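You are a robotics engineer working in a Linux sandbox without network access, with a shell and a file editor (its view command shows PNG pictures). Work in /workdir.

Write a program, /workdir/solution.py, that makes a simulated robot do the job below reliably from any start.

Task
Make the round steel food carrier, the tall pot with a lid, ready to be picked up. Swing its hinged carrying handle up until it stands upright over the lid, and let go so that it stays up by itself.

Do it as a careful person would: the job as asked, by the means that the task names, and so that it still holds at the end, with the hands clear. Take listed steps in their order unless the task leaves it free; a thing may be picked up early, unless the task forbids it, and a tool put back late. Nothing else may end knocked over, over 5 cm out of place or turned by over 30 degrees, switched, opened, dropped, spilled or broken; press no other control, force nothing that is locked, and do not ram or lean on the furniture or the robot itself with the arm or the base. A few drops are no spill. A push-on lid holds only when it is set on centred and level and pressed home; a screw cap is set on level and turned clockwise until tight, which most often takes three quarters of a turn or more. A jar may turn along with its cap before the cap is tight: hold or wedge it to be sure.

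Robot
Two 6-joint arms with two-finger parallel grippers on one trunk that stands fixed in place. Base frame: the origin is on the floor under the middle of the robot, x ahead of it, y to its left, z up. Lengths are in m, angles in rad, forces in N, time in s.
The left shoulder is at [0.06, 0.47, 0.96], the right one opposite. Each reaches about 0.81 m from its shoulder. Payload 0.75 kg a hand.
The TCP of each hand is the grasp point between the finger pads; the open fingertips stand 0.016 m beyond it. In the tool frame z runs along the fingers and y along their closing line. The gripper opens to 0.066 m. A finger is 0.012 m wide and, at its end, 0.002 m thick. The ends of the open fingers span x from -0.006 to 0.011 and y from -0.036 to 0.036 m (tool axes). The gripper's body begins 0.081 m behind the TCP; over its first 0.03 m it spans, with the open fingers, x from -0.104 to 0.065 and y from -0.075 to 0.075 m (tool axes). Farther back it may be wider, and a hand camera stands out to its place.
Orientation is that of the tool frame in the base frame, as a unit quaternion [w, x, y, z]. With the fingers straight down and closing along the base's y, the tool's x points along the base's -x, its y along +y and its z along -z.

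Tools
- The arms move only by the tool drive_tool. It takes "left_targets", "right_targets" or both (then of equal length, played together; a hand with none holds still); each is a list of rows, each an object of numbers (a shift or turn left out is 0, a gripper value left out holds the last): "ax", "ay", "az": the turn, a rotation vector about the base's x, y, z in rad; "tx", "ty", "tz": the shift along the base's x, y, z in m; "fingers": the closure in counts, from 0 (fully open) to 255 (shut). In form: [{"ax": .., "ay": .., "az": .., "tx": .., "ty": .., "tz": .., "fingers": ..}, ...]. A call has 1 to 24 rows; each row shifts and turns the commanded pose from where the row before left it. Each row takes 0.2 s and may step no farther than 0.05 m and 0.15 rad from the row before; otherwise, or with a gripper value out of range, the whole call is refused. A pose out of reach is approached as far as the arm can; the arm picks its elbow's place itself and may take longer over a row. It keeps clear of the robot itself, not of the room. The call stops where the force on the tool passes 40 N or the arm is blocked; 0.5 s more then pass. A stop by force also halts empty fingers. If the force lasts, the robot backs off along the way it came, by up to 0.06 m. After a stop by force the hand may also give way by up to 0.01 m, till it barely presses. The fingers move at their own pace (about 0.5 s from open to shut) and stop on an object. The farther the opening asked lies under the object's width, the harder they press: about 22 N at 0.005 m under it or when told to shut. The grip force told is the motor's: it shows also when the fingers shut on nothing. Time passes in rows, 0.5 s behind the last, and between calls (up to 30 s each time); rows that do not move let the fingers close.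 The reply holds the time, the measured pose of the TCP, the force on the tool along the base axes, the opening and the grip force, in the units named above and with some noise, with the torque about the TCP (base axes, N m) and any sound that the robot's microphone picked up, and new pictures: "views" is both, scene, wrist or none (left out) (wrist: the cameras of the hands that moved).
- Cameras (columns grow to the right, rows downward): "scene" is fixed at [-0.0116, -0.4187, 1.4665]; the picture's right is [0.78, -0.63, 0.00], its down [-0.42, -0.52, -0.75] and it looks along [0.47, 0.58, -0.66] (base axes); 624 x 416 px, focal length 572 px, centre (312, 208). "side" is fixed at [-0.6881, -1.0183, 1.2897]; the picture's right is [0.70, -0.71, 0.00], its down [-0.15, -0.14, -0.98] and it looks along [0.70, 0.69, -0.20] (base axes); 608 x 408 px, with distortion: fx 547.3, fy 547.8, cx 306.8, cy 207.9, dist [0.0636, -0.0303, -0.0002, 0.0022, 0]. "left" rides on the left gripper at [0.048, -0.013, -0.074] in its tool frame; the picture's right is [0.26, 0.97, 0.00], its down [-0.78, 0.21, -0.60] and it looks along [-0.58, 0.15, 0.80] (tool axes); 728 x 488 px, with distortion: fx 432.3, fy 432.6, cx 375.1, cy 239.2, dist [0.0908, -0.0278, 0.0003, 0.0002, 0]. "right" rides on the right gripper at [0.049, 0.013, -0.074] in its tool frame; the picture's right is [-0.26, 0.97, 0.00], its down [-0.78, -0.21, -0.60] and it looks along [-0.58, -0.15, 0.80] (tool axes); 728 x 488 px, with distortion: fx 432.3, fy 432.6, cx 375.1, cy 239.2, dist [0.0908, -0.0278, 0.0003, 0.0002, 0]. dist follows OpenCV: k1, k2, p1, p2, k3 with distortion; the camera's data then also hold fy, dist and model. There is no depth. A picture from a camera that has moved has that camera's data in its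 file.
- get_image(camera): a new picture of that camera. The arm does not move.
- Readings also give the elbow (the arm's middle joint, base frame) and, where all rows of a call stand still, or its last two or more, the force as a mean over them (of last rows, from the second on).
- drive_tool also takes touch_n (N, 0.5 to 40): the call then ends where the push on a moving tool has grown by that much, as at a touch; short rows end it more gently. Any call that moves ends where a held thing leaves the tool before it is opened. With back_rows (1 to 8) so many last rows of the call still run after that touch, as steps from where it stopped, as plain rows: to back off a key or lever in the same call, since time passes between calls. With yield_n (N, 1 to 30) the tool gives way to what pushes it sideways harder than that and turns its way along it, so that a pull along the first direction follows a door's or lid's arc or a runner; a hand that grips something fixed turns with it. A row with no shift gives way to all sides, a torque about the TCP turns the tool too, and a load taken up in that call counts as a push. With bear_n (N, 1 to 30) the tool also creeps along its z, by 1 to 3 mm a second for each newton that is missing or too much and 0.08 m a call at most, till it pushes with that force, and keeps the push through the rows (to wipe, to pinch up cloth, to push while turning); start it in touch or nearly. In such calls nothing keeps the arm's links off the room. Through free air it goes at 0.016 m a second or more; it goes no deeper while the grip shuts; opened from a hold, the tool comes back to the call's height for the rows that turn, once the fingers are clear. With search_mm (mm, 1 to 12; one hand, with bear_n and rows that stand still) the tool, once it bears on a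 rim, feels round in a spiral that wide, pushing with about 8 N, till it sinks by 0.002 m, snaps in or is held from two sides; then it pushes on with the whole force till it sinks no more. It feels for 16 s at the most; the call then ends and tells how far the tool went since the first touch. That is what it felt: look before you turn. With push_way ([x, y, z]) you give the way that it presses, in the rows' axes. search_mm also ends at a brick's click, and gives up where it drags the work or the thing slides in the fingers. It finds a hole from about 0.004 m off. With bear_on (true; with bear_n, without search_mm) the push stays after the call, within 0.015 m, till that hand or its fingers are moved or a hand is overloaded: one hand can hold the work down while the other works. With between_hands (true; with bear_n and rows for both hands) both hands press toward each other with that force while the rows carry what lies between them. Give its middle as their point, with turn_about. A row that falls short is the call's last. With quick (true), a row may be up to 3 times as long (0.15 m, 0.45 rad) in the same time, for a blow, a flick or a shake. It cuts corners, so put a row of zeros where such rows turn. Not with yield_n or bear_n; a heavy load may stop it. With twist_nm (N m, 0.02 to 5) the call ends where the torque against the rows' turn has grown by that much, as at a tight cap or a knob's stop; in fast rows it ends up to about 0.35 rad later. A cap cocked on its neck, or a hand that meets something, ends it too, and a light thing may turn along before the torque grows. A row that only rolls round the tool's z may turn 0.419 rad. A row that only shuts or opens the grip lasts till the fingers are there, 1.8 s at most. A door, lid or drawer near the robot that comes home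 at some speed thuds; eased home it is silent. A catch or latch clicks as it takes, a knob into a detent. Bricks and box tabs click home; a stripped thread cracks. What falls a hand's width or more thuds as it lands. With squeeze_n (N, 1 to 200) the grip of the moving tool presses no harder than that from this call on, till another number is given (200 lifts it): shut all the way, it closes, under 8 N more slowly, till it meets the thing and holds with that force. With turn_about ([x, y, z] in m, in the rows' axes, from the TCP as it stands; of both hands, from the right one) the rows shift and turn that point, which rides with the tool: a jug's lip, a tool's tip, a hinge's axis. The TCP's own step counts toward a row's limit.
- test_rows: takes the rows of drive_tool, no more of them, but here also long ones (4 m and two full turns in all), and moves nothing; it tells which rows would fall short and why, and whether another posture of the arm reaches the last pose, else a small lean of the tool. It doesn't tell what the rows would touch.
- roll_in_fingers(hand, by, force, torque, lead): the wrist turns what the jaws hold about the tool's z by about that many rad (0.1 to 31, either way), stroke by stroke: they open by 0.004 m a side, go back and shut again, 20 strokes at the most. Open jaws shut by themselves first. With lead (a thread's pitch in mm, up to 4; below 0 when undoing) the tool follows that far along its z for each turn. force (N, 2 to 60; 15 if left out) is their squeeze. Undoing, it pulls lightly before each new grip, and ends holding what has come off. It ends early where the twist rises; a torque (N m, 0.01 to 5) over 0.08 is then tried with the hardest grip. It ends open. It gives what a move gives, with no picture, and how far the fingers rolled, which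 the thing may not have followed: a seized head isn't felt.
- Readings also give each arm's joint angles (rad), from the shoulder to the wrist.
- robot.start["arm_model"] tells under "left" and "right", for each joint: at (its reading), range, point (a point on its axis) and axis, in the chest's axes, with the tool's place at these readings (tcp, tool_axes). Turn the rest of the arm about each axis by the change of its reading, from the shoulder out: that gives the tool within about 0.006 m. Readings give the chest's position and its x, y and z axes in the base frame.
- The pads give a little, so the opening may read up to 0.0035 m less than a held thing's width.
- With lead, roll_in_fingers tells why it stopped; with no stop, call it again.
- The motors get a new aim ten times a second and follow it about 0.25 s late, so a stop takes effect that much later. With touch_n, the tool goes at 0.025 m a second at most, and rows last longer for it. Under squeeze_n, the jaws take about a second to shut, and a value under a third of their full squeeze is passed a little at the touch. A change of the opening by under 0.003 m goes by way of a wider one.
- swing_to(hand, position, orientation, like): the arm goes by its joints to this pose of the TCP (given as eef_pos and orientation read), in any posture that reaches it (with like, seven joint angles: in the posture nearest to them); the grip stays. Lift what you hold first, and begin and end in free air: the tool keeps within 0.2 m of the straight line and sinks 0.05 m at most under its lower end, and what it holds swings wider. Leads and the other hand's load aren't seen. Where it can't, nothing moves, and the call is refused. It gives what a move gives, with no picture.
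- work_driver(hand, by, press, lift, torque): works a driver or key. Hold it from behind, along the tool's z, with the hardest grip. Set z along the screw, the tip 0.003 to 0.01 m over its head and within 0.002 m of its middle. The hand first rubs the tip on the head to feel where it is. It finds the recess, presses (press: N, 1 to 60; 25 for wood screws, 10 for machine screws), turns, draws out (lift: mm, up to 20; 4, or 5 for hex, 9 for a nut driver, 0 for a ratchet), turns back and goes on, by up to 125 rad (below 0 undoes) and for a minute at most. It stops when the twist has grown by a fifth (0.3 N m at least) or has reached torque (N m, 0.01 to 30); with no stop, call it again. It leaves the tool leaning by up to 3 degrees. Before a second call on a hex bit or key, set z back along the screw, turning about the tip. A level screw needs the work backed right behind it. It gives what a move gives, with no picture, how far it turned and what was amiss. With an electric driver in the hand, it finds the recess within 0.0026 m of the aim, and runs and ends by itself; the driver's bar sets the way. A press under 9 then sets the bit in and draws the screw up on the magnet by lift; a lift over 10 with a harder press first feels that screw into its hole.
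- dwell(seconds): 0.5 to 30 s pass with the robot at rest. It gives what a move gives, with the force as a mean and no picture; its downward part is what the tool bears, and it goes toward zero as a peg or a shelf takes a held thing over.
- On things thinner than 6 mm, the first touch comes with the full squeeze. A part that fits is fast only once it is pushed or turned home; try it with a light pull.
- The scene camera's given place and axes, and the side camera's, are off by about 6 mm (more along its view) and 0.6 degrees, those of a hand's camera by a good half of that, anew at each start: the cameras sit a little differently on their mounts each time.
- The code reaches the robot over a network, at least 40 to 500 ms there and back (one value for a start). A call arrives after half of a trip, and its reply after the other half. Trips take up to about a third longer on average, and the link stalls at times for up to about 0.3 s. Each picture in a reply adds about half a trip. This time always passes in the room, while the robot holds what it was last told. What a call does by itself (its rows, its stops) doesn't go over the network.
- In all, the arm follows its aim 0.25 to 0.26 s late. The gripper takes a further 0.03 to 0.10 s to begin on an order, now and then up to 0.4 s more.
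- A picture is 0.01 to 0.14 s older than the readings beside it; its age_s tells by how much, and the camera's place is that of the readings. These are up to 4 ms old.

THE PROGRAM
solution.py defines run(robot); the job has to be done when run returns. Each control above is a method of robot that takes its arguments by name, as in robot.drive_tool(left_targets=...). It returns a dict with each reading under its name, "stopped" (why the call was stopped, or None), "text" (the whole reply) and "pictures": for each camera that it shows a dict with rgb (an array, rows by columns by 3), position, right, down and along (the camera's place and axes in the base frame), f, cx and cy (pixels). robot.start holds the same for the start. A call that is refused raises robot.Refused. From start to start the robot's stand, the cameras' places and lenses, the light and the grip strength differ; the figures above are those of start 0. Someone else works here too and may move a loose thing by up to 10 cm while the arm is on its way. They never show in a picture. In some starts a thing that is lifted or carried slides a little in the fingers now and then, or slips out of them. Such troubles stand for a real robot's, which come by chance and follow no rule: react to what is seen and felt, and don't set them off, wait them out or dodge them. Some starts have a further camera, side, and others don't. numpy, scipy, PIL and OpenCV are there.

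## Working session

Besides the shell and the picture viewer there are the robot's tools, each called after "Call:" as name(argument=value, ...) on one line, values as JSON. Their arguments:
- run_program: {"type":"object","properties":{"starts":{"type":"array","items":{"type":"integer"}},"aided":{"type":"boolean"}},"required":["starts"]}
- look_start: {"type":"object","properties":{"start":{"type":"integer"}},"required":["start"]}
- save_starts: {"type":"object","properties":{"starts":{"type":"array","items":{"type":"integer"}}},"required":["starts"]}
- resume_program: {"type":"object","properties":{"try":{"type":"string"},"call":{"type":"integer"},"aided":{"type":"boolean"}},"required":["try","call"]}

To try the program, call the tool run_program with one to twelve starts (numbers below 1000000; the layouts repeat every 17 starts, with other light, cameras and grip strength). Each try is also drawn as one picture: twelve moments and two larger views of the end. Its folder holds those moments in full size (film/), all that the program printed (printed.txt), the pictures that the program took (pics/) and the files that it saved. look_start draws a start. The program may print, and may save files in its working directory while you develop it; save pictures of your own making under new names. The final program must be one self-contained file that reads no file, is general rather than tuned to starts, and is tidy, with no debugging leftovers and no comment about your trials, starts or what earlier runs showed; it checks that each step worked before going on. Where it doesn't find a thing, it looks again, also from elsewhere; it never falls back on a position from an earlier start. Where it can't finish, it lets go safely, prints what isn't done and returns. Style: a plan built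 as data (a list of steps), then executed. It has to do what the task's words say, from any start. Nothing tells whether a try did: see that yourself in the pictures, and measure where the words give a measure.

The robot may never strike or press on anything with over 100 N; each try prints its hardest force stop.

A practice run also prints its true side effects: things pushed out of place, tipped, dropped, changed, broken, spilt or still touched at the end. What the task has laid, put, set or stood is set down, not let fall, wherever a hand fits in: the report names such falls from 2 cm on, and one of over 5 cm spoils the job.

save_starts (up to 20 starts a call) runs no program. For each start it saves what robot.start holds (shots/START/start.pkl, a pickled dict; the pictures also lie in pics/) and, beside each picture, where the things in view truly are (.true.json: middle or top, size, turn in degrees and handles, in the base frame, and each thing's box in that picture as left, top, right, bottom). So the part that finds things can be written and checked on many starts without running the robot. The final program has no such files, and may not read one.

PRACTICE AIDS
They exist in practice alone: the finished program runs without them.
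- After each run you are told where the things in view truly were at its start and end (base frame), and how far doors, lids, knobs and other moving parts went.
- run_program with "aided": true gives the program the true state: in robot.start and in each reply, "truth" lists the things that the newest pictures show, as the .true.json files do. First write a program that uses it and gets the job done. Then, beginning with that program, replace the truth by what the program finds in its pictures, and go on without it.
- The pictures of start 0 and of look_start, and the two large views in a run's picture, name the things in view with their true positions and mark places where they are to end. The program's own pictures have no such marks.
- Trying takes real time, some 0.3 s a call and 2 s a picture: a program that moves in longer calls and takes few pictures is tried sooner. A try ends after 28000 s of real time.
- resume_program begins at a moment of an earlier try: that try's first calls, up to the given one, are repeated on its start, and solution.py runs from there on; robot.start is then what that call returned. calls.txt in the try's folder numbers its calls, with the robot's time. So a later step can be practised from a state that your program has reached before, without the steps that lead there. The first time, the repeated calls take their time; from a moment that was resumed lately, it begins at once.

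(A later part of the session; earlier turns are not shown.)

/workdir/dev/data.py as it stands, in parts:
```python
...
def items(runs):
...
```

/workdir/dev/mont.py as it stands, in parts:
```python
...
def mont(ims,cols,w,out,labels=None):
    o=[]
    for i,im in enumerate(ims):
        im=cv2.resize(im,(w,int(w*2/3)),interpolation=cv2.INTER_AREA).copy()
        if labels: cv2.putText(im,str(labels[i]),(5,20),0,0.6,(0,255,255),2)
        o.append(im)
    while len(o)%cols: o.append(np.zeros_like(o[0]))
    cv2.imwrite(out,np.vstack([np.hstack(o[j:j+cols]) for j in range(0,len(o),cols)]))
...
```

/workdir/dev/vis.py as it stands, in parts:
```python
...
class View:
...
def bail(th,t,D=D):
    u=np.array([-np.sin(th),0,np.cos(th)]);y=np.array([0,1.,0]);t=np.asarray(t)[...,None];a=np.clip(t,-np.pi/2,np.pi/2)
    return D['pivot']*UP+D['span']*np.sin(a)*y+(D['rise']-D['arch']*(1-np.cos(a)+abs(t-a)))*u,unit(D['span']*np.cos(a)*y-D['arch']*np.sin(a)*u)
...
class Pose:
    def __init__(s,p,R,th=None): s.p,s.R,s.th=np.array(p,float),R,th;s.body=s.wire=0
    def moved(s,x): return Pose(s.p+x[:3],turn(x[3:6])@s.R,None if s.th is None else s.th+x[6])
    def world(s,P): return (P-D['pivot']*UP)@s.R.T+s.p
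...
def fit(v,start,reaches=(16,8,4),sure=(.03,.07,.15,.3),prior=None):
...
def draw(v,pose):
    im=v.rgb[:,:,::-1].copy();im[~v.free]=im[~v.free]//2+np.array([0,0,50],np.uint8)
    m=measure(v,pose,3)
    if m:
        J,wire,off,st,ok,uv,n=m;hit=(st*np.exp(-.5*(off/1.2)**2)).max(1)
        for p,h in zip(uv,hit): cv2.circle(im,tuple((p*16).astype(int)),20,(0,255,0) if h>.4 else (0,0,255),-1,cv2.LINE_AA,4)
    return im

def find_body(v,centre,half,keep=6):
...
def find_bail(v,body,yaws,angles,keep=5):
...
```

```bash
cd /workdir; cat dev/kin.py; echo ------; cat dev/explore2.py; echo ------; cat dev/data.py; echo -----; cat dev/t2.py; echo ----; cat dev/mont.py
```

```text
import numpy as np, pickle
from scipy.spatial.transform import Rotation as Rot
from scipy.optimize import least_squares
s=pickle.load(open('/workdir/shots/0/start.pkl','rb'))
def fk(m,q,chest=np.array([0,0,.96])):
    R=np.eye(3);t=np.zeros(3);pts=[]
    for p,a,q0,qi in zip(m['point'],m['axis'],m['at'],q):
        a=np.array(a);p=np.array(p)
        pts.append(R@p+t+chest)
        if not a.any(): continue
        Ri=Rot.from_rotvec(a/np.linalg.norm(a)*(qi-q0)).as_matrix()
        t=t+R@(p-Ri@p);R=R@Ri
    return R@np.array(m['tcp'])+t+chest,R@np.array(m['tool_axes']).T,pts
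idx=[0,1,3,4,5,6]
def ik(m,p,R,q0):
    rg=np.array(m['range'])[idx]
    def full(x):
        q=np.zeros(7);q[idx]=x;return q
    def f(x):
        pp,RR,_=fk(m,full(x));return np.r_[pp-p,0.2*Rot.from_matrix(RR@R.T).as_rotvec()]
    r=least_squares(f,np.clip(np.array(q0)[idx],rg[:,0]+1e-3,rg[:,1]-1e-3),bounds=(rg[:,0],rg[:,1]))
    return full(r.x),np.linalg.norm(r.fun)
def tool(a,b,sg,flip=1):
    a,b=np.radians([a,b])
    z=np.array([np.cos(b)*np.cos(a),sg*np.sin(b),-np.cos(b)*np.sin(a)])
    x=flip*np.array([-np.sin(b)*np.cos(a),sg*np.cos(b),np.sin(b)*np.sin(a)])
    return np.c_[x,np.cross(z,x),z]
if __name__=='__main__':
    np.set_printoptions(precision=2,suppress=True,linewidth=150)
    m=s['arm_model']['right']
    _,_,pts=fk(m,m['at']);print(np.linalg.norm(np.diff(pts,axis=0),axis=1))
    for flip in (1,-1):
      for pot in [(.53,0),(.48,-.05),(.56,0.0),(.43,-.1)]:
        q=m['at'];print(pot,flip)
        for th,a,b,back in [(114,30,30,.15),(114,30,30,0),(90,35,30,0),(60,45,30,0),(30,55,35,0),(0,65,35,0),(0,65,35,.08)]:
            R=tool(a,b,1,flip);t=np.radians(th)
            p=np.array([pot[0]-.1*np.sin(t),pot[1],.869+.1*np.cos(t)])-back*R[:,2]
            q,e=ik(m,p,R,q);print('  ',th,q,round(e,4),fk(m,q)[2][5])
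------
import numpy as np, pickle
from scipy.spatial.transform import Rotation as Rot
np.set_printoptions(precision=4,suppress=True,linewidth=170)
def tool(a,b,sg):
    a,b=np.radians([a,b])
    z=np.array([np.cos(b)*np.cos(a),sg*np.sin(b),-np.cos(b)*np.sin(a)])
    x=np.array([-np.sin(b)*np.cos(a),sg*np.cos(b),np.sin(b)*np.sin(a)])
    return np.c_[x,np.cross(z,x),z]
def q2R(q): return Rot.from_quat([q[1],q[2],q[3],q[0]]).as_matrix()
def R2q(R):
    q=Rot.from_matrix(R).as_quat();return [float(q[3]),float(q[0]),float(q[1]),float(q[2])]
def run(robot):
    st={'r':robot.start};log=[];cmd={}
    def truth(r):
        t=r.get('truth');
        if isinstance(t,dict): t=t.get('things',t)
        return {x['name']:x for x in (t or []) if 'carrier' in x['name']}
    def note(tag,r,h):
        if h+'_eef_pos' in r: st['r']=r
        T=truth(r)
        if 'food carrier handle' in T: st['T']=T['food carrier handle']
        print(tag,h,r.get('stopped'),r.get(h+'_eef_pos'),r.get(h+'_finger_gap'),st['T']['pivot'],st['T']['axis'],st['T']['now'])
        log.append((tag,h,r,dict(cmd)))
    def pose(h): return np.array(st['r'][h+'_eef_pos']),q2R(st['r'][h+'_orientation'])
    for h in ('left','right'): cmd[h]=pose(h)
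    note('start',robot.start,'left')
    def go(tag,h,p,R,fingers=None,step=.03,views='none',**kw):
        p0,R0=pose(h);w=Rot.from_matrix(R@R0.T).as_rotvec();d=p-p0
        n=int(max(1,np.ceil(np.linalg.norm(d)/step),np.ceil(np.linalg.norm(w)/.13)))
        row=dict(zip(['tx','ty','tz','ax','ay','az'],map(float,np.r_[d,w]/n)))
        if fingers is not None: row['fingers']=fingers
        r=robot.drive_tool(**{h+'_targets':[row]*n},views=views,**kw)
        cmd[h]=(cmd[h][0]+d,Rot.from_rotvec(w).as_matrix()@cmd[h][1]);note(tag,r,h)
    def aim(h,target,az,el,dist):
        pic=robot.start['pictures'][h];p0=np.array(robot.start[h+'_eef_pos']);R0=q2R(robot.start[h+'_orientation'])
        off=R0.T@(pic['position']-p0);al=R0.T@pic['along']
        az,el=np.radians([az,el]);v=np.array([np.cos(el)*np.cos(az),np.cos(el)*np.sin(az),-np.sin(el)])
        R=Rot.align_vectors([v,[-np.sin(az),np.cos(az),0]],[al,[0,1,0]],weights=[np.inf,1])[0].as_matrix()
        return target-dist*v-R@off,R
    def snap(tag,c): note(tag,robot.get_image(camera=c),c)
    for h,sg in (('left',-1),('right',1)):
        go('survey',h,*aim(h,np.array([.5,0,.82]),sg*50,45,.42),views='wrist')
    snap('survey','scene')
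    piv=np.array(st['T']['pivot'])
    h,o,sg=('right','left',1) if piv[1]<=0.01 else ('left','right',-1)
    go('obs',o,*aim(o,piv+[0,0,0],-sg*70,30,.32),views='wrist')
    R=tool(35,30,sg);p=piv+np.array([-.19,-sg*.12,.11])
    like=[1.2,.3,0,2.0,1.9,-.7,.4]
    R=tool(50,15,sg);p=piv+np.array([-.17,-sg*.06,.19])
    r=robot.swing_to(hand=h,position=p.tolist(),orientation=R2q(R),like=like);cmd[h]=(p,R);note('swing',r,h);print(r[h+'_joint angles'])
    rng=np.random.default_rng(1)
    for i in range(10):
        go('free',h,p+rng.normal(size=3)*.02,Rot.from_rotvec(rng.normal(size=3)*.08).as_matrix()@R)
    snap('obs',o)
    piv=np.array(st['T']['pivot'])
    def apex(th): t=np.radians(th);return piv+.1*np.array([-np.sin(t),0,np.cos(t)])
    R=tool(30,15,sg)
    go('pre',h,apex(114)-.13*R[:,2],R)
    for back in (.10,.06,.03):
        go(f'pre{back}',h,apex(114)-back*R[:,2],R,views='wrist')
    snap('obs',o)
    go('pre',h,apex(114)-.022*R[:,2],R,fingers=150,step=.005,views='wrist')
    go('at',h,apex(114)-.008*R[:,2],R,step=.005,views='wrist');snap('obs',o)
    r=robot.drive_tool(**{h+'_targets':[{'fingers':255}]},squeeze_n=10,views='wrist');note('shut',r,h)
    for th in (108,100,90,75,60,45,30,20,10,5,0):
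        R=tool(50-20*th/114,15,sg);p=apex(th)-.008*R[:,2]
        go(f'arc{th}',h,p,R,step=.008,views='wrist' if th in (90,60,30,10,0) else 'none')
        if th in (90,60,30,10,5,0): snap('obs',o)
    for i in range(3):
        a=np.radians(st['T']['now'])
        if abs(st['T']['now'])>1.5:
            p,_=pose(h);go('fix',h,p+[.1*a,0,0],R);snap('obs',o)
    r=robot.drive_tool(**{h+'_targets':[{'fingers':195}]},views='wrist');note('cage',r,h);snap('obs',o)
    r=robot.drive_tool(**{h+'_targets':[{'fingers':0}]},views='wrist');note('open',r,h);snap('obs',o)
    p,R=pose(h)
    go('back',h,p-.12*R[:,2],R,views='both');snap('obs',o)
    pickle.dump(log,open('log.pkl','wb'))
------
import pickle,glob,numpy as np
def items(runs):
    out=[]
    for run in runs:
        L=pickle.load(open(f'/workdir/runs/{run}/log.pkl','rb'));T={};last=L[0][2]
        for i,(tag,h,r,*_) in enumerate(L):
            t=r.get('truth');t=t.get('things',t) if isinstance(t,dict) else t
            T.update({x['name']:x for x in (t or []) if 'carrier' in x['name']})
            if 'left_eef_pos' in r: last=r
            for c,p in (r.get('pictures') or {}).items():
                H=T['food carrier handle']
                out.append(dict(run=run,i=i,tag=tag,cam=c,pic=p,read=last,pivot=np.array(H['pivot']),yaw=np.arctan2(H['axis'][0],-H['axis'][1]),th=np.radians(H['now'])))
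    return out
RUNS=[f'005_start{k}' for k in (0,1,5,7,9,13)]
-----
from vis import *;from data import *;from mont import mont
import time
np.set_printoptions(precision=1,suppress=True,linewidth=170)
I=items(RUNS);rad=np.radians
for run in RUNS:
    E=[];t=time.time()
    for x in [x for x in I if x['run']==run and x['tag'] in('obs','survey') and x['cam']!='scene']:
        v=View(x['pic']);c=find_body(v,x['pivot'],(.04,.04,.03),3)
        b=max([fit(v,Pose(p,np.eye(3)),(16,10,6,4)) for p,s in c],key=lambda f:f.body)
        F=[fit(v,p,(4,3),sure=(.002,.01,.03,.03)) for p in find_bail(v,b,rad(np.arange(-30,30.1,1)),rad(np.arange(-116,117,1)))]
        f=max(F,key=lambda f:f.wire+f.body);sec=max([g.wire for g in F if abs(g.th-f.th)>.03]+[0])
        w=np.degrees(Rot.from_matrix(f.R@turn(-x['yaw']*UP)).as_rotvec())
        E.append(np.r_[np.degrees([x['th'],f.th-x['th']]),100*f.body,100*f.wire,100*sec,1000*(f.p-x['pivot']),w])
    print(run,time.time()-t);print(np.array(E).T)
----
import sys,cv2,glob,numpy as np,os
def mont(ims,cols,w,out,labels=None):
    o=[]
    for i,im in enumerate(ims):
        im=cv2.resize(im,(w,int(w*2/3)),interpolation=cv2.INTER_AREA).copy()
        if labels: cv2.putText(im,str(labels[i]),(5,20),0,0.6,(0,255,255),2)
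        o.append(im)
    while len(o)%cols: o.append(np.zeros_like(o[0]))
    cv2.imwrite(out,np.vstack([np.hstack(o[j:j+cols]) for j in range(0,len(o),cols)]))
if __name__=='__main__':
    fs=sys.argv[3:]
    mont([cv2.imread(f) for f in fs],int(sys.argv[1]),int(sys.argv[2]),'/workdir/view/m.jpg',[os.path.basename(f)[:-4] for f in fs])
```

```bash
cd /workdir/dev; cat > t3.py <<'E'
from vis import *;from data import *;from mont import mont
np.set_printoptions(precision=1,suppress=True,linewidth=170)
I=items(RUNS);rad=np.radians;ims=[];lab=[]
for run in RUNS:
    x=[x for x in I if x['run']==run and x['tag']=='obs'][-1]
    v=View(x['pic']);c=find_body(v,x['pivot'],(.04,.04,.03),3)
    b=max([fit(v,Pose(p,np.eye(3)),(16,10,6,4)) for p,s in c],key=lambda f:f.body)
    F=[fit(v,p,(4,3),sure=(.002,.01,.03,.03)) for p in find_bail(v,b,rad(np.arange(-30,30.1,1)),rad(np.arange(-116,117,1)))]
    f=max(F,key=lambda f:f.wire+f.body)
    ims.append(draw(v,f));lab.append(f"{run[4:]} {np.degrees(x['th']):.1f} {np.degrees(f.th):.1f} {f.wire:.2f}")
mont(ims,3,640,'/workdir/view/m.jpg',lab)
E
python t3.py
```

```text
(no output)
```

View /workdir/view/m.jpg

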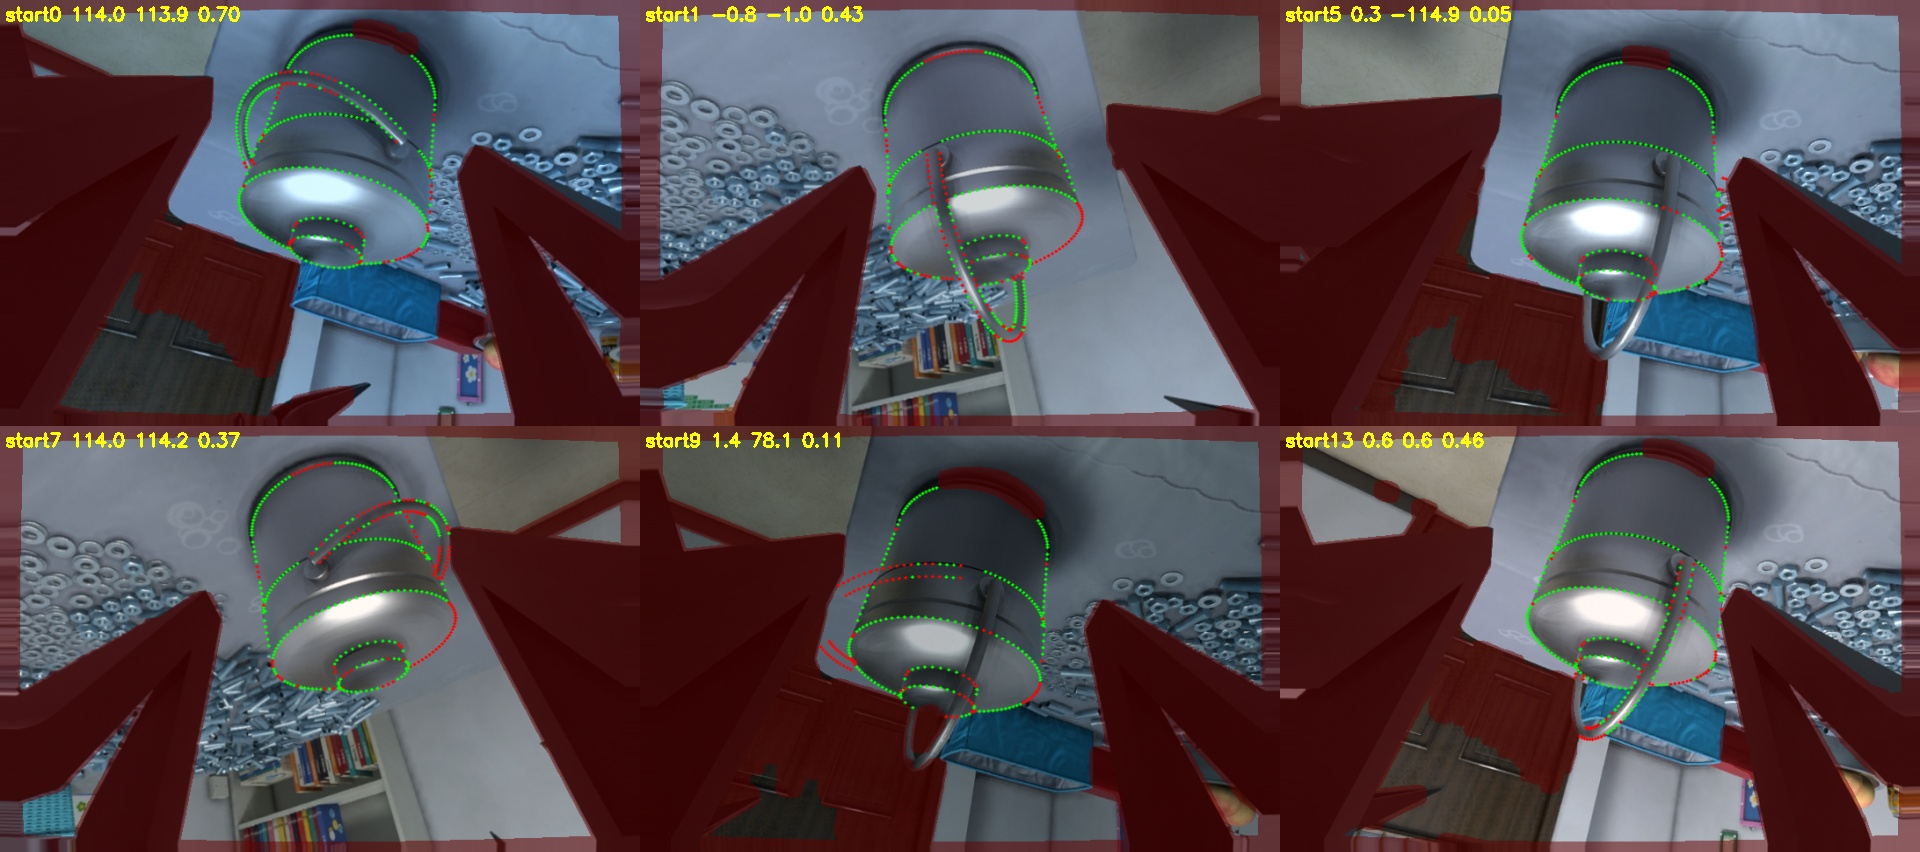

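```bash
cd /workdir/dev; cat > t4.py <<'E'
from vis import *;from data import *;from mont import mont
import sys
np.set_printoptions(precision=1,suppress=True,linewidth=170)
def q2R(q): return Rot.from_quat([q[1],q[2],q[3],q[0]]).as_matrix()
I=items(RUNS);rad=np.radians
for run in RUNS:
    ims=[];lab=[];print(run)
    X=[x for x in I if x['run']==run];w=[x for x in X if x['tag']=='shut'][0]['cam']
    prev=None
    for x in [x for x in X if x['cam']==w and x['tag'] not in('start','survey')]:
        v=View(x['pic'])
        if prev is None:
            c=find_body(v,x['pivot'],(.04,.04,.03),4)
            b=max([fit(v,Pose(p,np.eye(3)),(24,16,10,6,4)) for p,s in c],key=lambda f:f.body)
        else: b=fit(v,Pose(prev.p,prev.R),(24,16,10,6,4),sure=(.01,.03,.03,.1))
        F=[fit(v,p,(6,4,3),sure=(.003,.02,.03,.03)) for p in find_bail(v,b,rad(np.arange(-10,10.1,1)),x['th']+rad(np.arange(-10,11,.5)))]
        f=max(F,key=lambda f:f.wire+f.body);prev=f
        p,R=np.array(x['read'][w+'_eef_pos']),q2R(x['read'][w+'_orientation'])
        C=(f.world(bail(f.th,np.linspace(-1,1,401))[0])-p)@R;c=C[np.argmin(abs(C[:,0]))]
        print(f"{x['tag']:8s} th {np.degrees(x['th']):6.1f} {np.degrees(f.th-x['th']):5.1f} b {f.body:.2f} w {f.wire:.2f} n {f.n}",1000*(f.p-x['pivot']),np.degrees(Rot.from_matrix(f.R).as_rotvec()),'wire',1000*c,x['read'][w+'_finger_gap'])
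        ims.append(draw(v,f));lab.append(x['tag'])
    mont(ims,4,480,f'/workdir/view/w_{run[9:]}.jpg',lab)
E
python t4.py
```

```text
005_start0
pre0.1   th  114.0  -1.1 b 0.75 w 0.55 n 191 [  2.2 -24.9  -1.5] [ 2.5  0.9 -4.4] wire [ 0.1  3.1 96.8] 0.0661
pre0.06  th  114.0  -1.2 b 0.73 w 0.58 n 185 [  1.5 -22.5   0. ] [ 2.4  0.8 -3.3] wire [-0.   1.4 56.3] 0.0661
pre0.03  th  114.0  -1.1 b 0.74 w 0.47 n 177 [  1.  -21.2   0.7] [ 2.5  0.8 -3.5] wire [-0.1  2.4 26.5] 0.0661
pre      th  114.0  -1.0 b 0.56 w 0.49 n 125 [  0.4 -19.7   1.9] [ 2.   0.6 -2.1] wire [-0.   0.3 16.3] 0.0272
at       th  114.0  -1.0 b 0.52 w 0.43 n 119 [  0.2 -19.1   2. ] [ 2.   0.5 -2.3] wire [-0.   0.6  3.4] 0.0272
shut     th  114.0  -1.3 b 0.47 w 0.27 n 91 [ -1.  -18.8   3. ] [ 1.7  0.  -1.8] wire [0.2 3.2 5.7] 0.0085
arc90    th  114.0  10.4 b 0.40 w 0.08 n 133 [ -2.8 -22.6  -1. ] [ 2.   1.9 -1.4] wire [ -0.1 -30.8  55.9] 0.0
arc60    th  114.0   3.5 b 0.51 w 0.44 n 133 [ -3.3 -12.1  -0.8] [ 2.2  2.  -9.9] wire [  0.  -73.7  69.1] 0.0
arc30    th  114.0   0.4 b 0.56 w 0.65 n 244 [-6.7 -4.7  1.8] [  2.6   2.1 -10.9] wire [   0.1 -123.3   65.6] 0.0
arc10    th  114.0   3.7 b 0.57 w 0.01 n 224 [-8.7 -0.2  8.2] [ 2.5  1.8 -5.9] wire [   0.1 -154.3   61.4] 0.0
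arc0     th  114.0   7.5 b 0.42 w 0.00 n 63 [-5.1  1.   9.2] [ 2.3 -0.5  4.1] wire [  -0.  -160.8   62.9] 0.0Traceback (most recent call last):
  File "/workdir/dev/t4.py", line 20, in <module>
    print(f"{x['tag']:8s} th {np.degrees(x['th']):6.1f} {np.degrees(f.th-x['th']):5.1f} b {f.body:.2f} w {f.wire:.2f} n {f.n}",1000*(f.p-x['pivot']),np.degrees(Rot.from_matrix(f.R).as_rotvec()),'wire',1000*c,x['read'][w+'_finger_gap'])
                                                                                                                         ^^^
AttributeError: 'Pose' object has no attribute 'n'
```

View /workdir/view/w_13.jpg

```text
The path /workdir/view/w_13.jpg does not exist. Please provide a valid path.
```

```bash
cd /workdir/dev; sed -i 's/s.body=s.wire=0$/s.body=s.wire=s.n=0/' vis.py; python t4.py | tail -n +13
```

```text
cage     th  114.0 -10.0 b 0.00 w 0.00 n 0 [-5.1  1.   9.2] [ 2.3 -0.3 -5.9] wire [  -0.  -271.9  -75.2] 0.016
open     th  114.0 -10.0 b 0.00 w 0.00 n 0 [-5.1  1.   9.2] [  2.3  -0.1 -15.9] wire [  -0.1 -268.9  -76.4] 0.0663
back     th  114.0 -10.0 b 0.05 w 0.00 n 20 [-6.2  2.4 10.2] [  2.4   0.  -25.9] wire [   0.2 -255.2   28.7] 0.0663
005_start1
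pre0.1   th  114.0  -1.0 b 0.71 w 0.54 n 179 [ 1.7 11.5  2.5] [-1.1 -0.5 -0.7] wire [-0.2 -5.7 97.2] 0.0663
pre0.06  th  114.0  -1.3 b 0.74 w 0.49 n 182 [ 1.2 10.6  2.6] [-1.1 -0.6 -1.1] wire [ 0.2 -1.6 56.3] 0.0663
pre0.03  th  114.0  -1.5 b 0.66 w 0.40 n 174 [-2.1  8.7  3.5] [-1.5 -0.2  1.3] wire [ 0.1  1.7 19.9] 0.0663
pre      th  114.0  -1.5 b 0.44 w 0.32 n 159 [-1.6  9.1  3.2] [-1.7  0.   2.2] wire [-0.1  0.6 13.6] 0.027
at       th  114.0  -1.2 b 0.42 w 0.30 n 153 [-1.3  8.3  2.8] [-1.1  0.2  0.1] wire [-0.1  0.3 -1.2] 0.027
shut     th  113.8  -4.8 b 0.41 w 0.09 n 158 [-2.7 10.3  2. ] [-0.8  1.3  5.3] wire [ 0.1 -4.5 -9.8] 0.0077
arc90    th   91.7  -1.7 b 0.38 w 0.19 n 189 [-2.7  9.8  1.8] [-1.4  0.5  7.7] wire [ 0.1 -0.8 -3.4] 0.0077
arc60    th   57.7  -2.7 b 0.41 w 0.31 n 231 [-1.9  6.7  3.1] [-1.2 -1.6  6.3] wire [ 0.2 -2.7 -5.3] 0.0059
arc30    th   20.3   3.8 b 0.18 w 0.28 n 259 [15.3  0.9  2.5] [ 0.7 -4.4 -3.9] wire [-0.2 -0.7  3.6] 0.0059
arc10    th   -4.7  10.6 b 0.15 w 0.47 n 118 [26.5  5.3  1.8] [ 0.9 -3.7  3.5] wire [ 0.  -2.8 -0.4] 0.0056
arc0     th   -2.4  -0.8 b 0.31 w 0.62 n 106 [4.7 5.1 1.1] [ 0.5 -3.7 -0.3] wire [ 0.1 -1.9 -2.5] 0.0056
cage     th   -0.8  -5.6 b 0.45 w 0.23 n 118 [-2.2  3.6  6.8] [ 0.3 -2.1 -0.5] wire [  0.1 -10.9  -4. ] 0.0156
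open     th   -0.8  -0.6 b 0.43 w 0.59 n 161 [-2.7  2.4  3.4] [-1.1 -0.7 -1.3] wire [ 0.  -2.3 -6.1] 0.0659
back     th   -0.8  -0.1 b 0.68 w 0.71 n 325 [-6.9  2.2  3.4] [-1.   0.6 -2.2] wire [ -0.1   6.7 111.8] 0.0659
005_start5
pre0.1   th  114.0  -1.1 b 0.77 w 0.61 n 189 [  4.  -17.6   3.3] [ 0.9 -0.4 -1.1] wire [-0.1  6.3 98.9] 0.066
pre0.06  th  114.0  -1.2 b 0.75 w 0.61 n 173 [  3.5 -16.    3.8] [ 0.8 -0.4 -0.1] wire [-0.1  3.1 55.9] 0.066
pre0.03  th  114.0  -1.2 b 0.75 w 0.54 n 168 [  3.  -15.4   4.1] [ 0.9 -0.5 -0.5] wire [ 0.1  4.2 27.5] 0.066
pre      th  114.0  -1.3 b 0.60 w 0.51 n 124 [  1.6 -14.4   4.8] [ 0.8 -0.6 -2. ] wire [ 0.2  2.3 17.8] 0.027
at       th  114.0  -1.1 b 0.50 w 0.52 n 111 [  1.7 -13.7   5. ] [ 0.6 -0.7 -1.3] wire [0.1 2.1 1.9] 0.027
shut     th  114.0  -1.0 b 0.34 w 0.14 n 109 [ -3.9 -15.2   6.8] [ 0.4 -1.2  1.2] wire [-0.2 -0.3 -3.5] 0.0082
arc90    th   90.7  -2.5 b 0.27 w 0.26 n 145 [ -2.9 -18.3   5.3] [-0.4 -0.9 -7. ] wire [ 0.2  2.3 -7.1] 0.006
arc60    th   57.7  -2.5 b 0.49 w 0.41 n 183 [ -0.8 -11.6   1.4] [ 0.8 -0.8 -7.9] wire [-0.2  3.7 -4.7] 0.0057
arc30    th    4.2  10.8 b 0.10 w 0.12 n 248 [ 33.  -11.4   2.1] [  0.7  -0.2 -15. ] wire [-0.2 13.9 12.2] 0.0058
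arc10    th   -5.5   6.4 b 0.15 w 0.16 n 127 [ 15.9 -12.8   4.5] [ 0.6 -0.5 -5.1] wire [ 0.1 10.8 -0.1] 0.0058
arc0     th   -1.5  -7.5 b 0.22 w 0.39 n 99 [-10.6 -14.7  -5.1] [ 1.  -0.2 -2.4] wire [0.1 2.1 7.4] 0.0058
cage     th    0.3  -5.5 b 0.23 w 0.22 n 128 [-11.3 -17.6   1.7] [ 0.8 -1.5 -7.4] wire [ 0.   3.  -1.1] 0.0157
open     th    0.3  -2.2 b 0.17 w 0.14 n 150 [ -9.3 -17.7   4.7] [ 0.1 -0.6 -7.2] wire [-0.1  3.3 -6.2] 0.0656
back     th    0.3  -0.0 b 0.69 w 0.69 n 303 [-8.9 -7.3  0.1] [0.7 1.5 1.2] wire [ -0.1  -9.2 113.8] 0.0656
005_start7
pre0.1   th  114.0   0.2 b 0.70 w 0.38 n 199 [  8.7  17.4 -17.4] [-2.6  2.   2. ] wire [ -0.1   6.5 111.9] 0.066
pre0.06  th  114.0  -1.4 b 0.74 w 0.36 n 212 [  9.6  15.3 -16.9] [-2.9  2.  -0.5] wire [-0.2  8.1 70.4] 0.066
pre0.03  th  114.0  -1.4 b 0.59 w 0.36 n 208 [  8.7  15.3 -17.1] [-3.1  3.4 -0.8] wire [ 0.1  6.5 37.5] 0.066
pre      th  114.0  -1.4 b 0.36 w 0.35 n 195 [  8.   15.8 -15.8] [-3.5  3.2  2. ] wire [ 0.1  7.4 26.6] 0.027
at       th  114.0  -1.3 b 0.39 w 0.26 n 189 [  8.7  15.3 -16.2] [-3.6  3.5  0.9] wire [ 0.2  6.4 14.4] 0.027
shut     th  111.0  -0.8 b 0.38 w 0.14 n 178 [  8.6  15.2 -15.6] [-3.3  3.5  2. ] wire [ 0.   2.3 10. ] 0.0087
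arc90    th   87.4  -0.4 b 0.46 w 0.21 n 191 [  9.   12.6 -13.1] [-2.6  1.3  8. ] wire [-0.1  2.1 15.1] 0.0083
arc60    th   60.5  -5.3 b 0.50 w 0.18 n 198 [ 3.3  6.1 -8.2] [-2.6  1.5 17. ] wire [ 0.2 -5.6  9.1] 0.0082
arc30    th   24.2   5.8 b 0.57 w 0.10 n 221 [ 4.9 -1.2 -3.7] [-4.3  1.1  9.4] wire [-0.1  9.9  9.2] 0.0083
arc10    th    1.6   4.5 b 0.19 w 0.13 n 95 [11.6 -6.2 -6.4] [-3.5  0.2  1.5] wire [ 0.2  5.4 15.2] 0.0083
arc0     th   -6.8  -0.2 b 0.54 w 0.33 n 107 [ 6.8 -3.  -4.6] [-3.3  0.9 -4.8] wire [-0.1  1.6 16. ] 0.0083
cage     th    2.9   1.8 b 0.34 w 0.52 n 127 [ 5.3 -1.6 -2. ] [-4.3  2.5 -3.6] wire [-0.1 -2.  -5.5] 0.0153
open     th    2.9   0.3 b 0.49 w 0.43 n 164 [ 4.5 -1.9 -1.7] [-4.8  1.4 -3.9] wire [-0.2 -2.5 -6.5] 0.0658
back     th  114.0   0.3 b 0.63 w 0.58 n 307 [ 1.7 -3.6 -0.4] [-3.6  0.7 -0.9] wire [  0.1 153.1 153.8] 0.0658
005_start9
pre0.1   th  114.0  -1.3 b 0.73 w 0.54 n 177 [  8.2  -0.3 -13.1] [1.4 1.5 1.9] wire [ -0.1  -4.5 108.2] 0.0658
pre0.06  th  114.0  -1.2 b 0.71 w 0.53 n 180 [  8.6  -0.7 -11.2] [1.4 1.4 2.6] wire [-0.  -4.8 64.5] 0.0658
pre0.03  th  114.0  -1.3 b 0.69 w 0.55 n 172 [  9.5  -0.7 -10.2] [1.3 1.4 1.2] wire [ 0.  -5.1 36.1] 0.0658
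pre      th  114.0  -1.3 b 0.47 w 0.49 n 122 [ 8.  -1.4 -9.1] [1.2 1.5 3.4] wire [-0.1 -4.  26.5] 0.0269
at       th  114.0  -0.0 b 0.39 w 0.25 n 109 [ 3.8  2.5 -6.4] [0.8 1.5 2.1] wire [-0.1 -6.3  8.1] 0.0269
shut     th  110.5  -2.2 b 0.36 w 0.20 n 92 [ 3.6  1.8 -7. ] [1.1 1.7 1.1] wire [ 0.   1.7 -0.2] 0.0078
arc90    th   87.1  -3.4 b 0.48 w 0.34 n 118 [ 0.   3.  -6.9] [ 1.7  0.7 -8.9] wire [-0.   1.5  1.1] 0.0078
arc60    th   59.8  -1.9 b 0.56 w 0.36 n 142 [ 4.2  6.3 -3. ] [ 2.7  0.2 -2.3] wire [-0.2  2.9  6.2] 0.0078
arc30    th   30.0  -0.2 b 0.72 w 0.47 n 208 [7.2 9.2 0.7] [2.7 0.3 2.9] wire [-0.2  1.9  5.8] 0.0078
arc10    th    2.4   3.7 b 0.14 w 0.29 n 177 [20.1 13.7  1. ] [ 3.7 -1.4  4.6] wire [ 0.   2.2 10.6] 0.0078
arc0     th   -6.4   3.0 b 0.34 w 0.36 n 104 [16.5 13.   3.9] [ 3.1 -1.2  4.2] wire [0.1 3.2 5.6] 0.0078
cage     th    1.2   3.8 b 0.16 w 0.29 n 180 [17.1 12.5  2.1] [ 3.4 -0.1  4.1] wire [0.2 6.7 0.6] 0.0153
open     th    1.4   1.5 b 0.21 w 0.28 n 230 [19.1  8.3 -2.8] [ 2.5 -1.4  3.1] wire [-0.1  7.7  6.4] 0.0659
back     th    1.4  -2.2 b 0.46 w 0.68 n 287 [13.9 10.7  3.5] [ 2.1 -4.4  1.5] wire [  0.1  13.6 104.3] 0.0659
005_start13
pre0.1   th  114.0  -1.7 b 0.63 w 0.62 n 149 [-11.7   1.3  12.1] [ 0.9 -1.4  2.5] wire [-0.2  6.  81.2] 0.066
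pre0.06  th  114.0  -1.0 b 0.66 w 0.61 n 156 [-9.7 -0.2  9.2] [ 0.4 -0.3  0.8] wire [-0.   0.1 41.5] 0.066
pre0.03  th  114.0  -2.3 b 0.73 w 0.37 n 148 [-13.9   2.9   9.9] [ 1.1 -0.3  2.1] wire [0.1 0.3 6.6] 0.066
pre      th  114.0  -2.3 b 0.36 w 0.26 n 118 [-15.3   3.5  11.8] [ 0.9 -1.5  4.9] wire [-0.1 -1.4 -1. ] 0.027
at       th  114.0   0.4 b 0.41 w 0.17 n 114 [-19.1   5.4  13.6] [-0.  -2.8  0.4] wire [ 0.1 -2.5 -8.3] 0.027
shut     th  114.0  -2.3 b 0.29 w 0.06 n 144 [-18.9   3.4  14.1] [-0.  -2.9 -4.8] wire [  0.1  -0.  -17.5] 0.0053
arc90    th   90.4  -0.3 b 0.30 w 0.09 n 158 [-13.3  -1.4  13.4] [-0.1 -2.9 -7. ] wire [ -0.1  -0.3 -11.5] 0.005
arc60    th   57.8  -1.6 b 0.47 w 0.10 n 192 [-15.3  -3.   12.2] [-0.2 -3.3 -1. ] wire [  0.2   0.2 -18.8] 0.0048
arc30    th   -4.6   3.6 b 0.12 w 0.08 n 278 [43.6 -8.3 10.6] [-0.6 -3.2  9. ] wire [-0.1 36.1 16.6] 0.0054
arc10    th   -2.6  10.6 b 0.22 w 0.14 n 92 [-1.1 -5.9  8.6] [-0.9 -3.8  7.5] wire [  0.2  -4.  -19.5] 0.005
arc0     th   -0.6  -2.8 b 0.29 w 0.14 n 98 [-20.3  -8.2   6.9] [-1.7 -3.9 -2.4] wire [  0.2  -2.3 -18. ] 0.005
cage     th    0.6  -7.0 b 0.28 w 0.14 n 125 [-20.   -5.2  11.5] [-1.8 -3.5 -1.2] wire [  0.    7.8 -14.5] 0.0151
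open     th    0.6  -2.0 b 0.45 w 0.55 n 148 [-15.6  -2.7   3.1] [-1.2 -2.9 -0.1] wire [ 0.1 -0.3 -9.9] 0.0654
back     th    0.6  -1.0 b 0.48 w 0.53 n 309 [-16.2  -6.6   4.9] [ 0.3 -2.6 -0.2] wire [  0.1 -11.7 106.2] 0.0654
```

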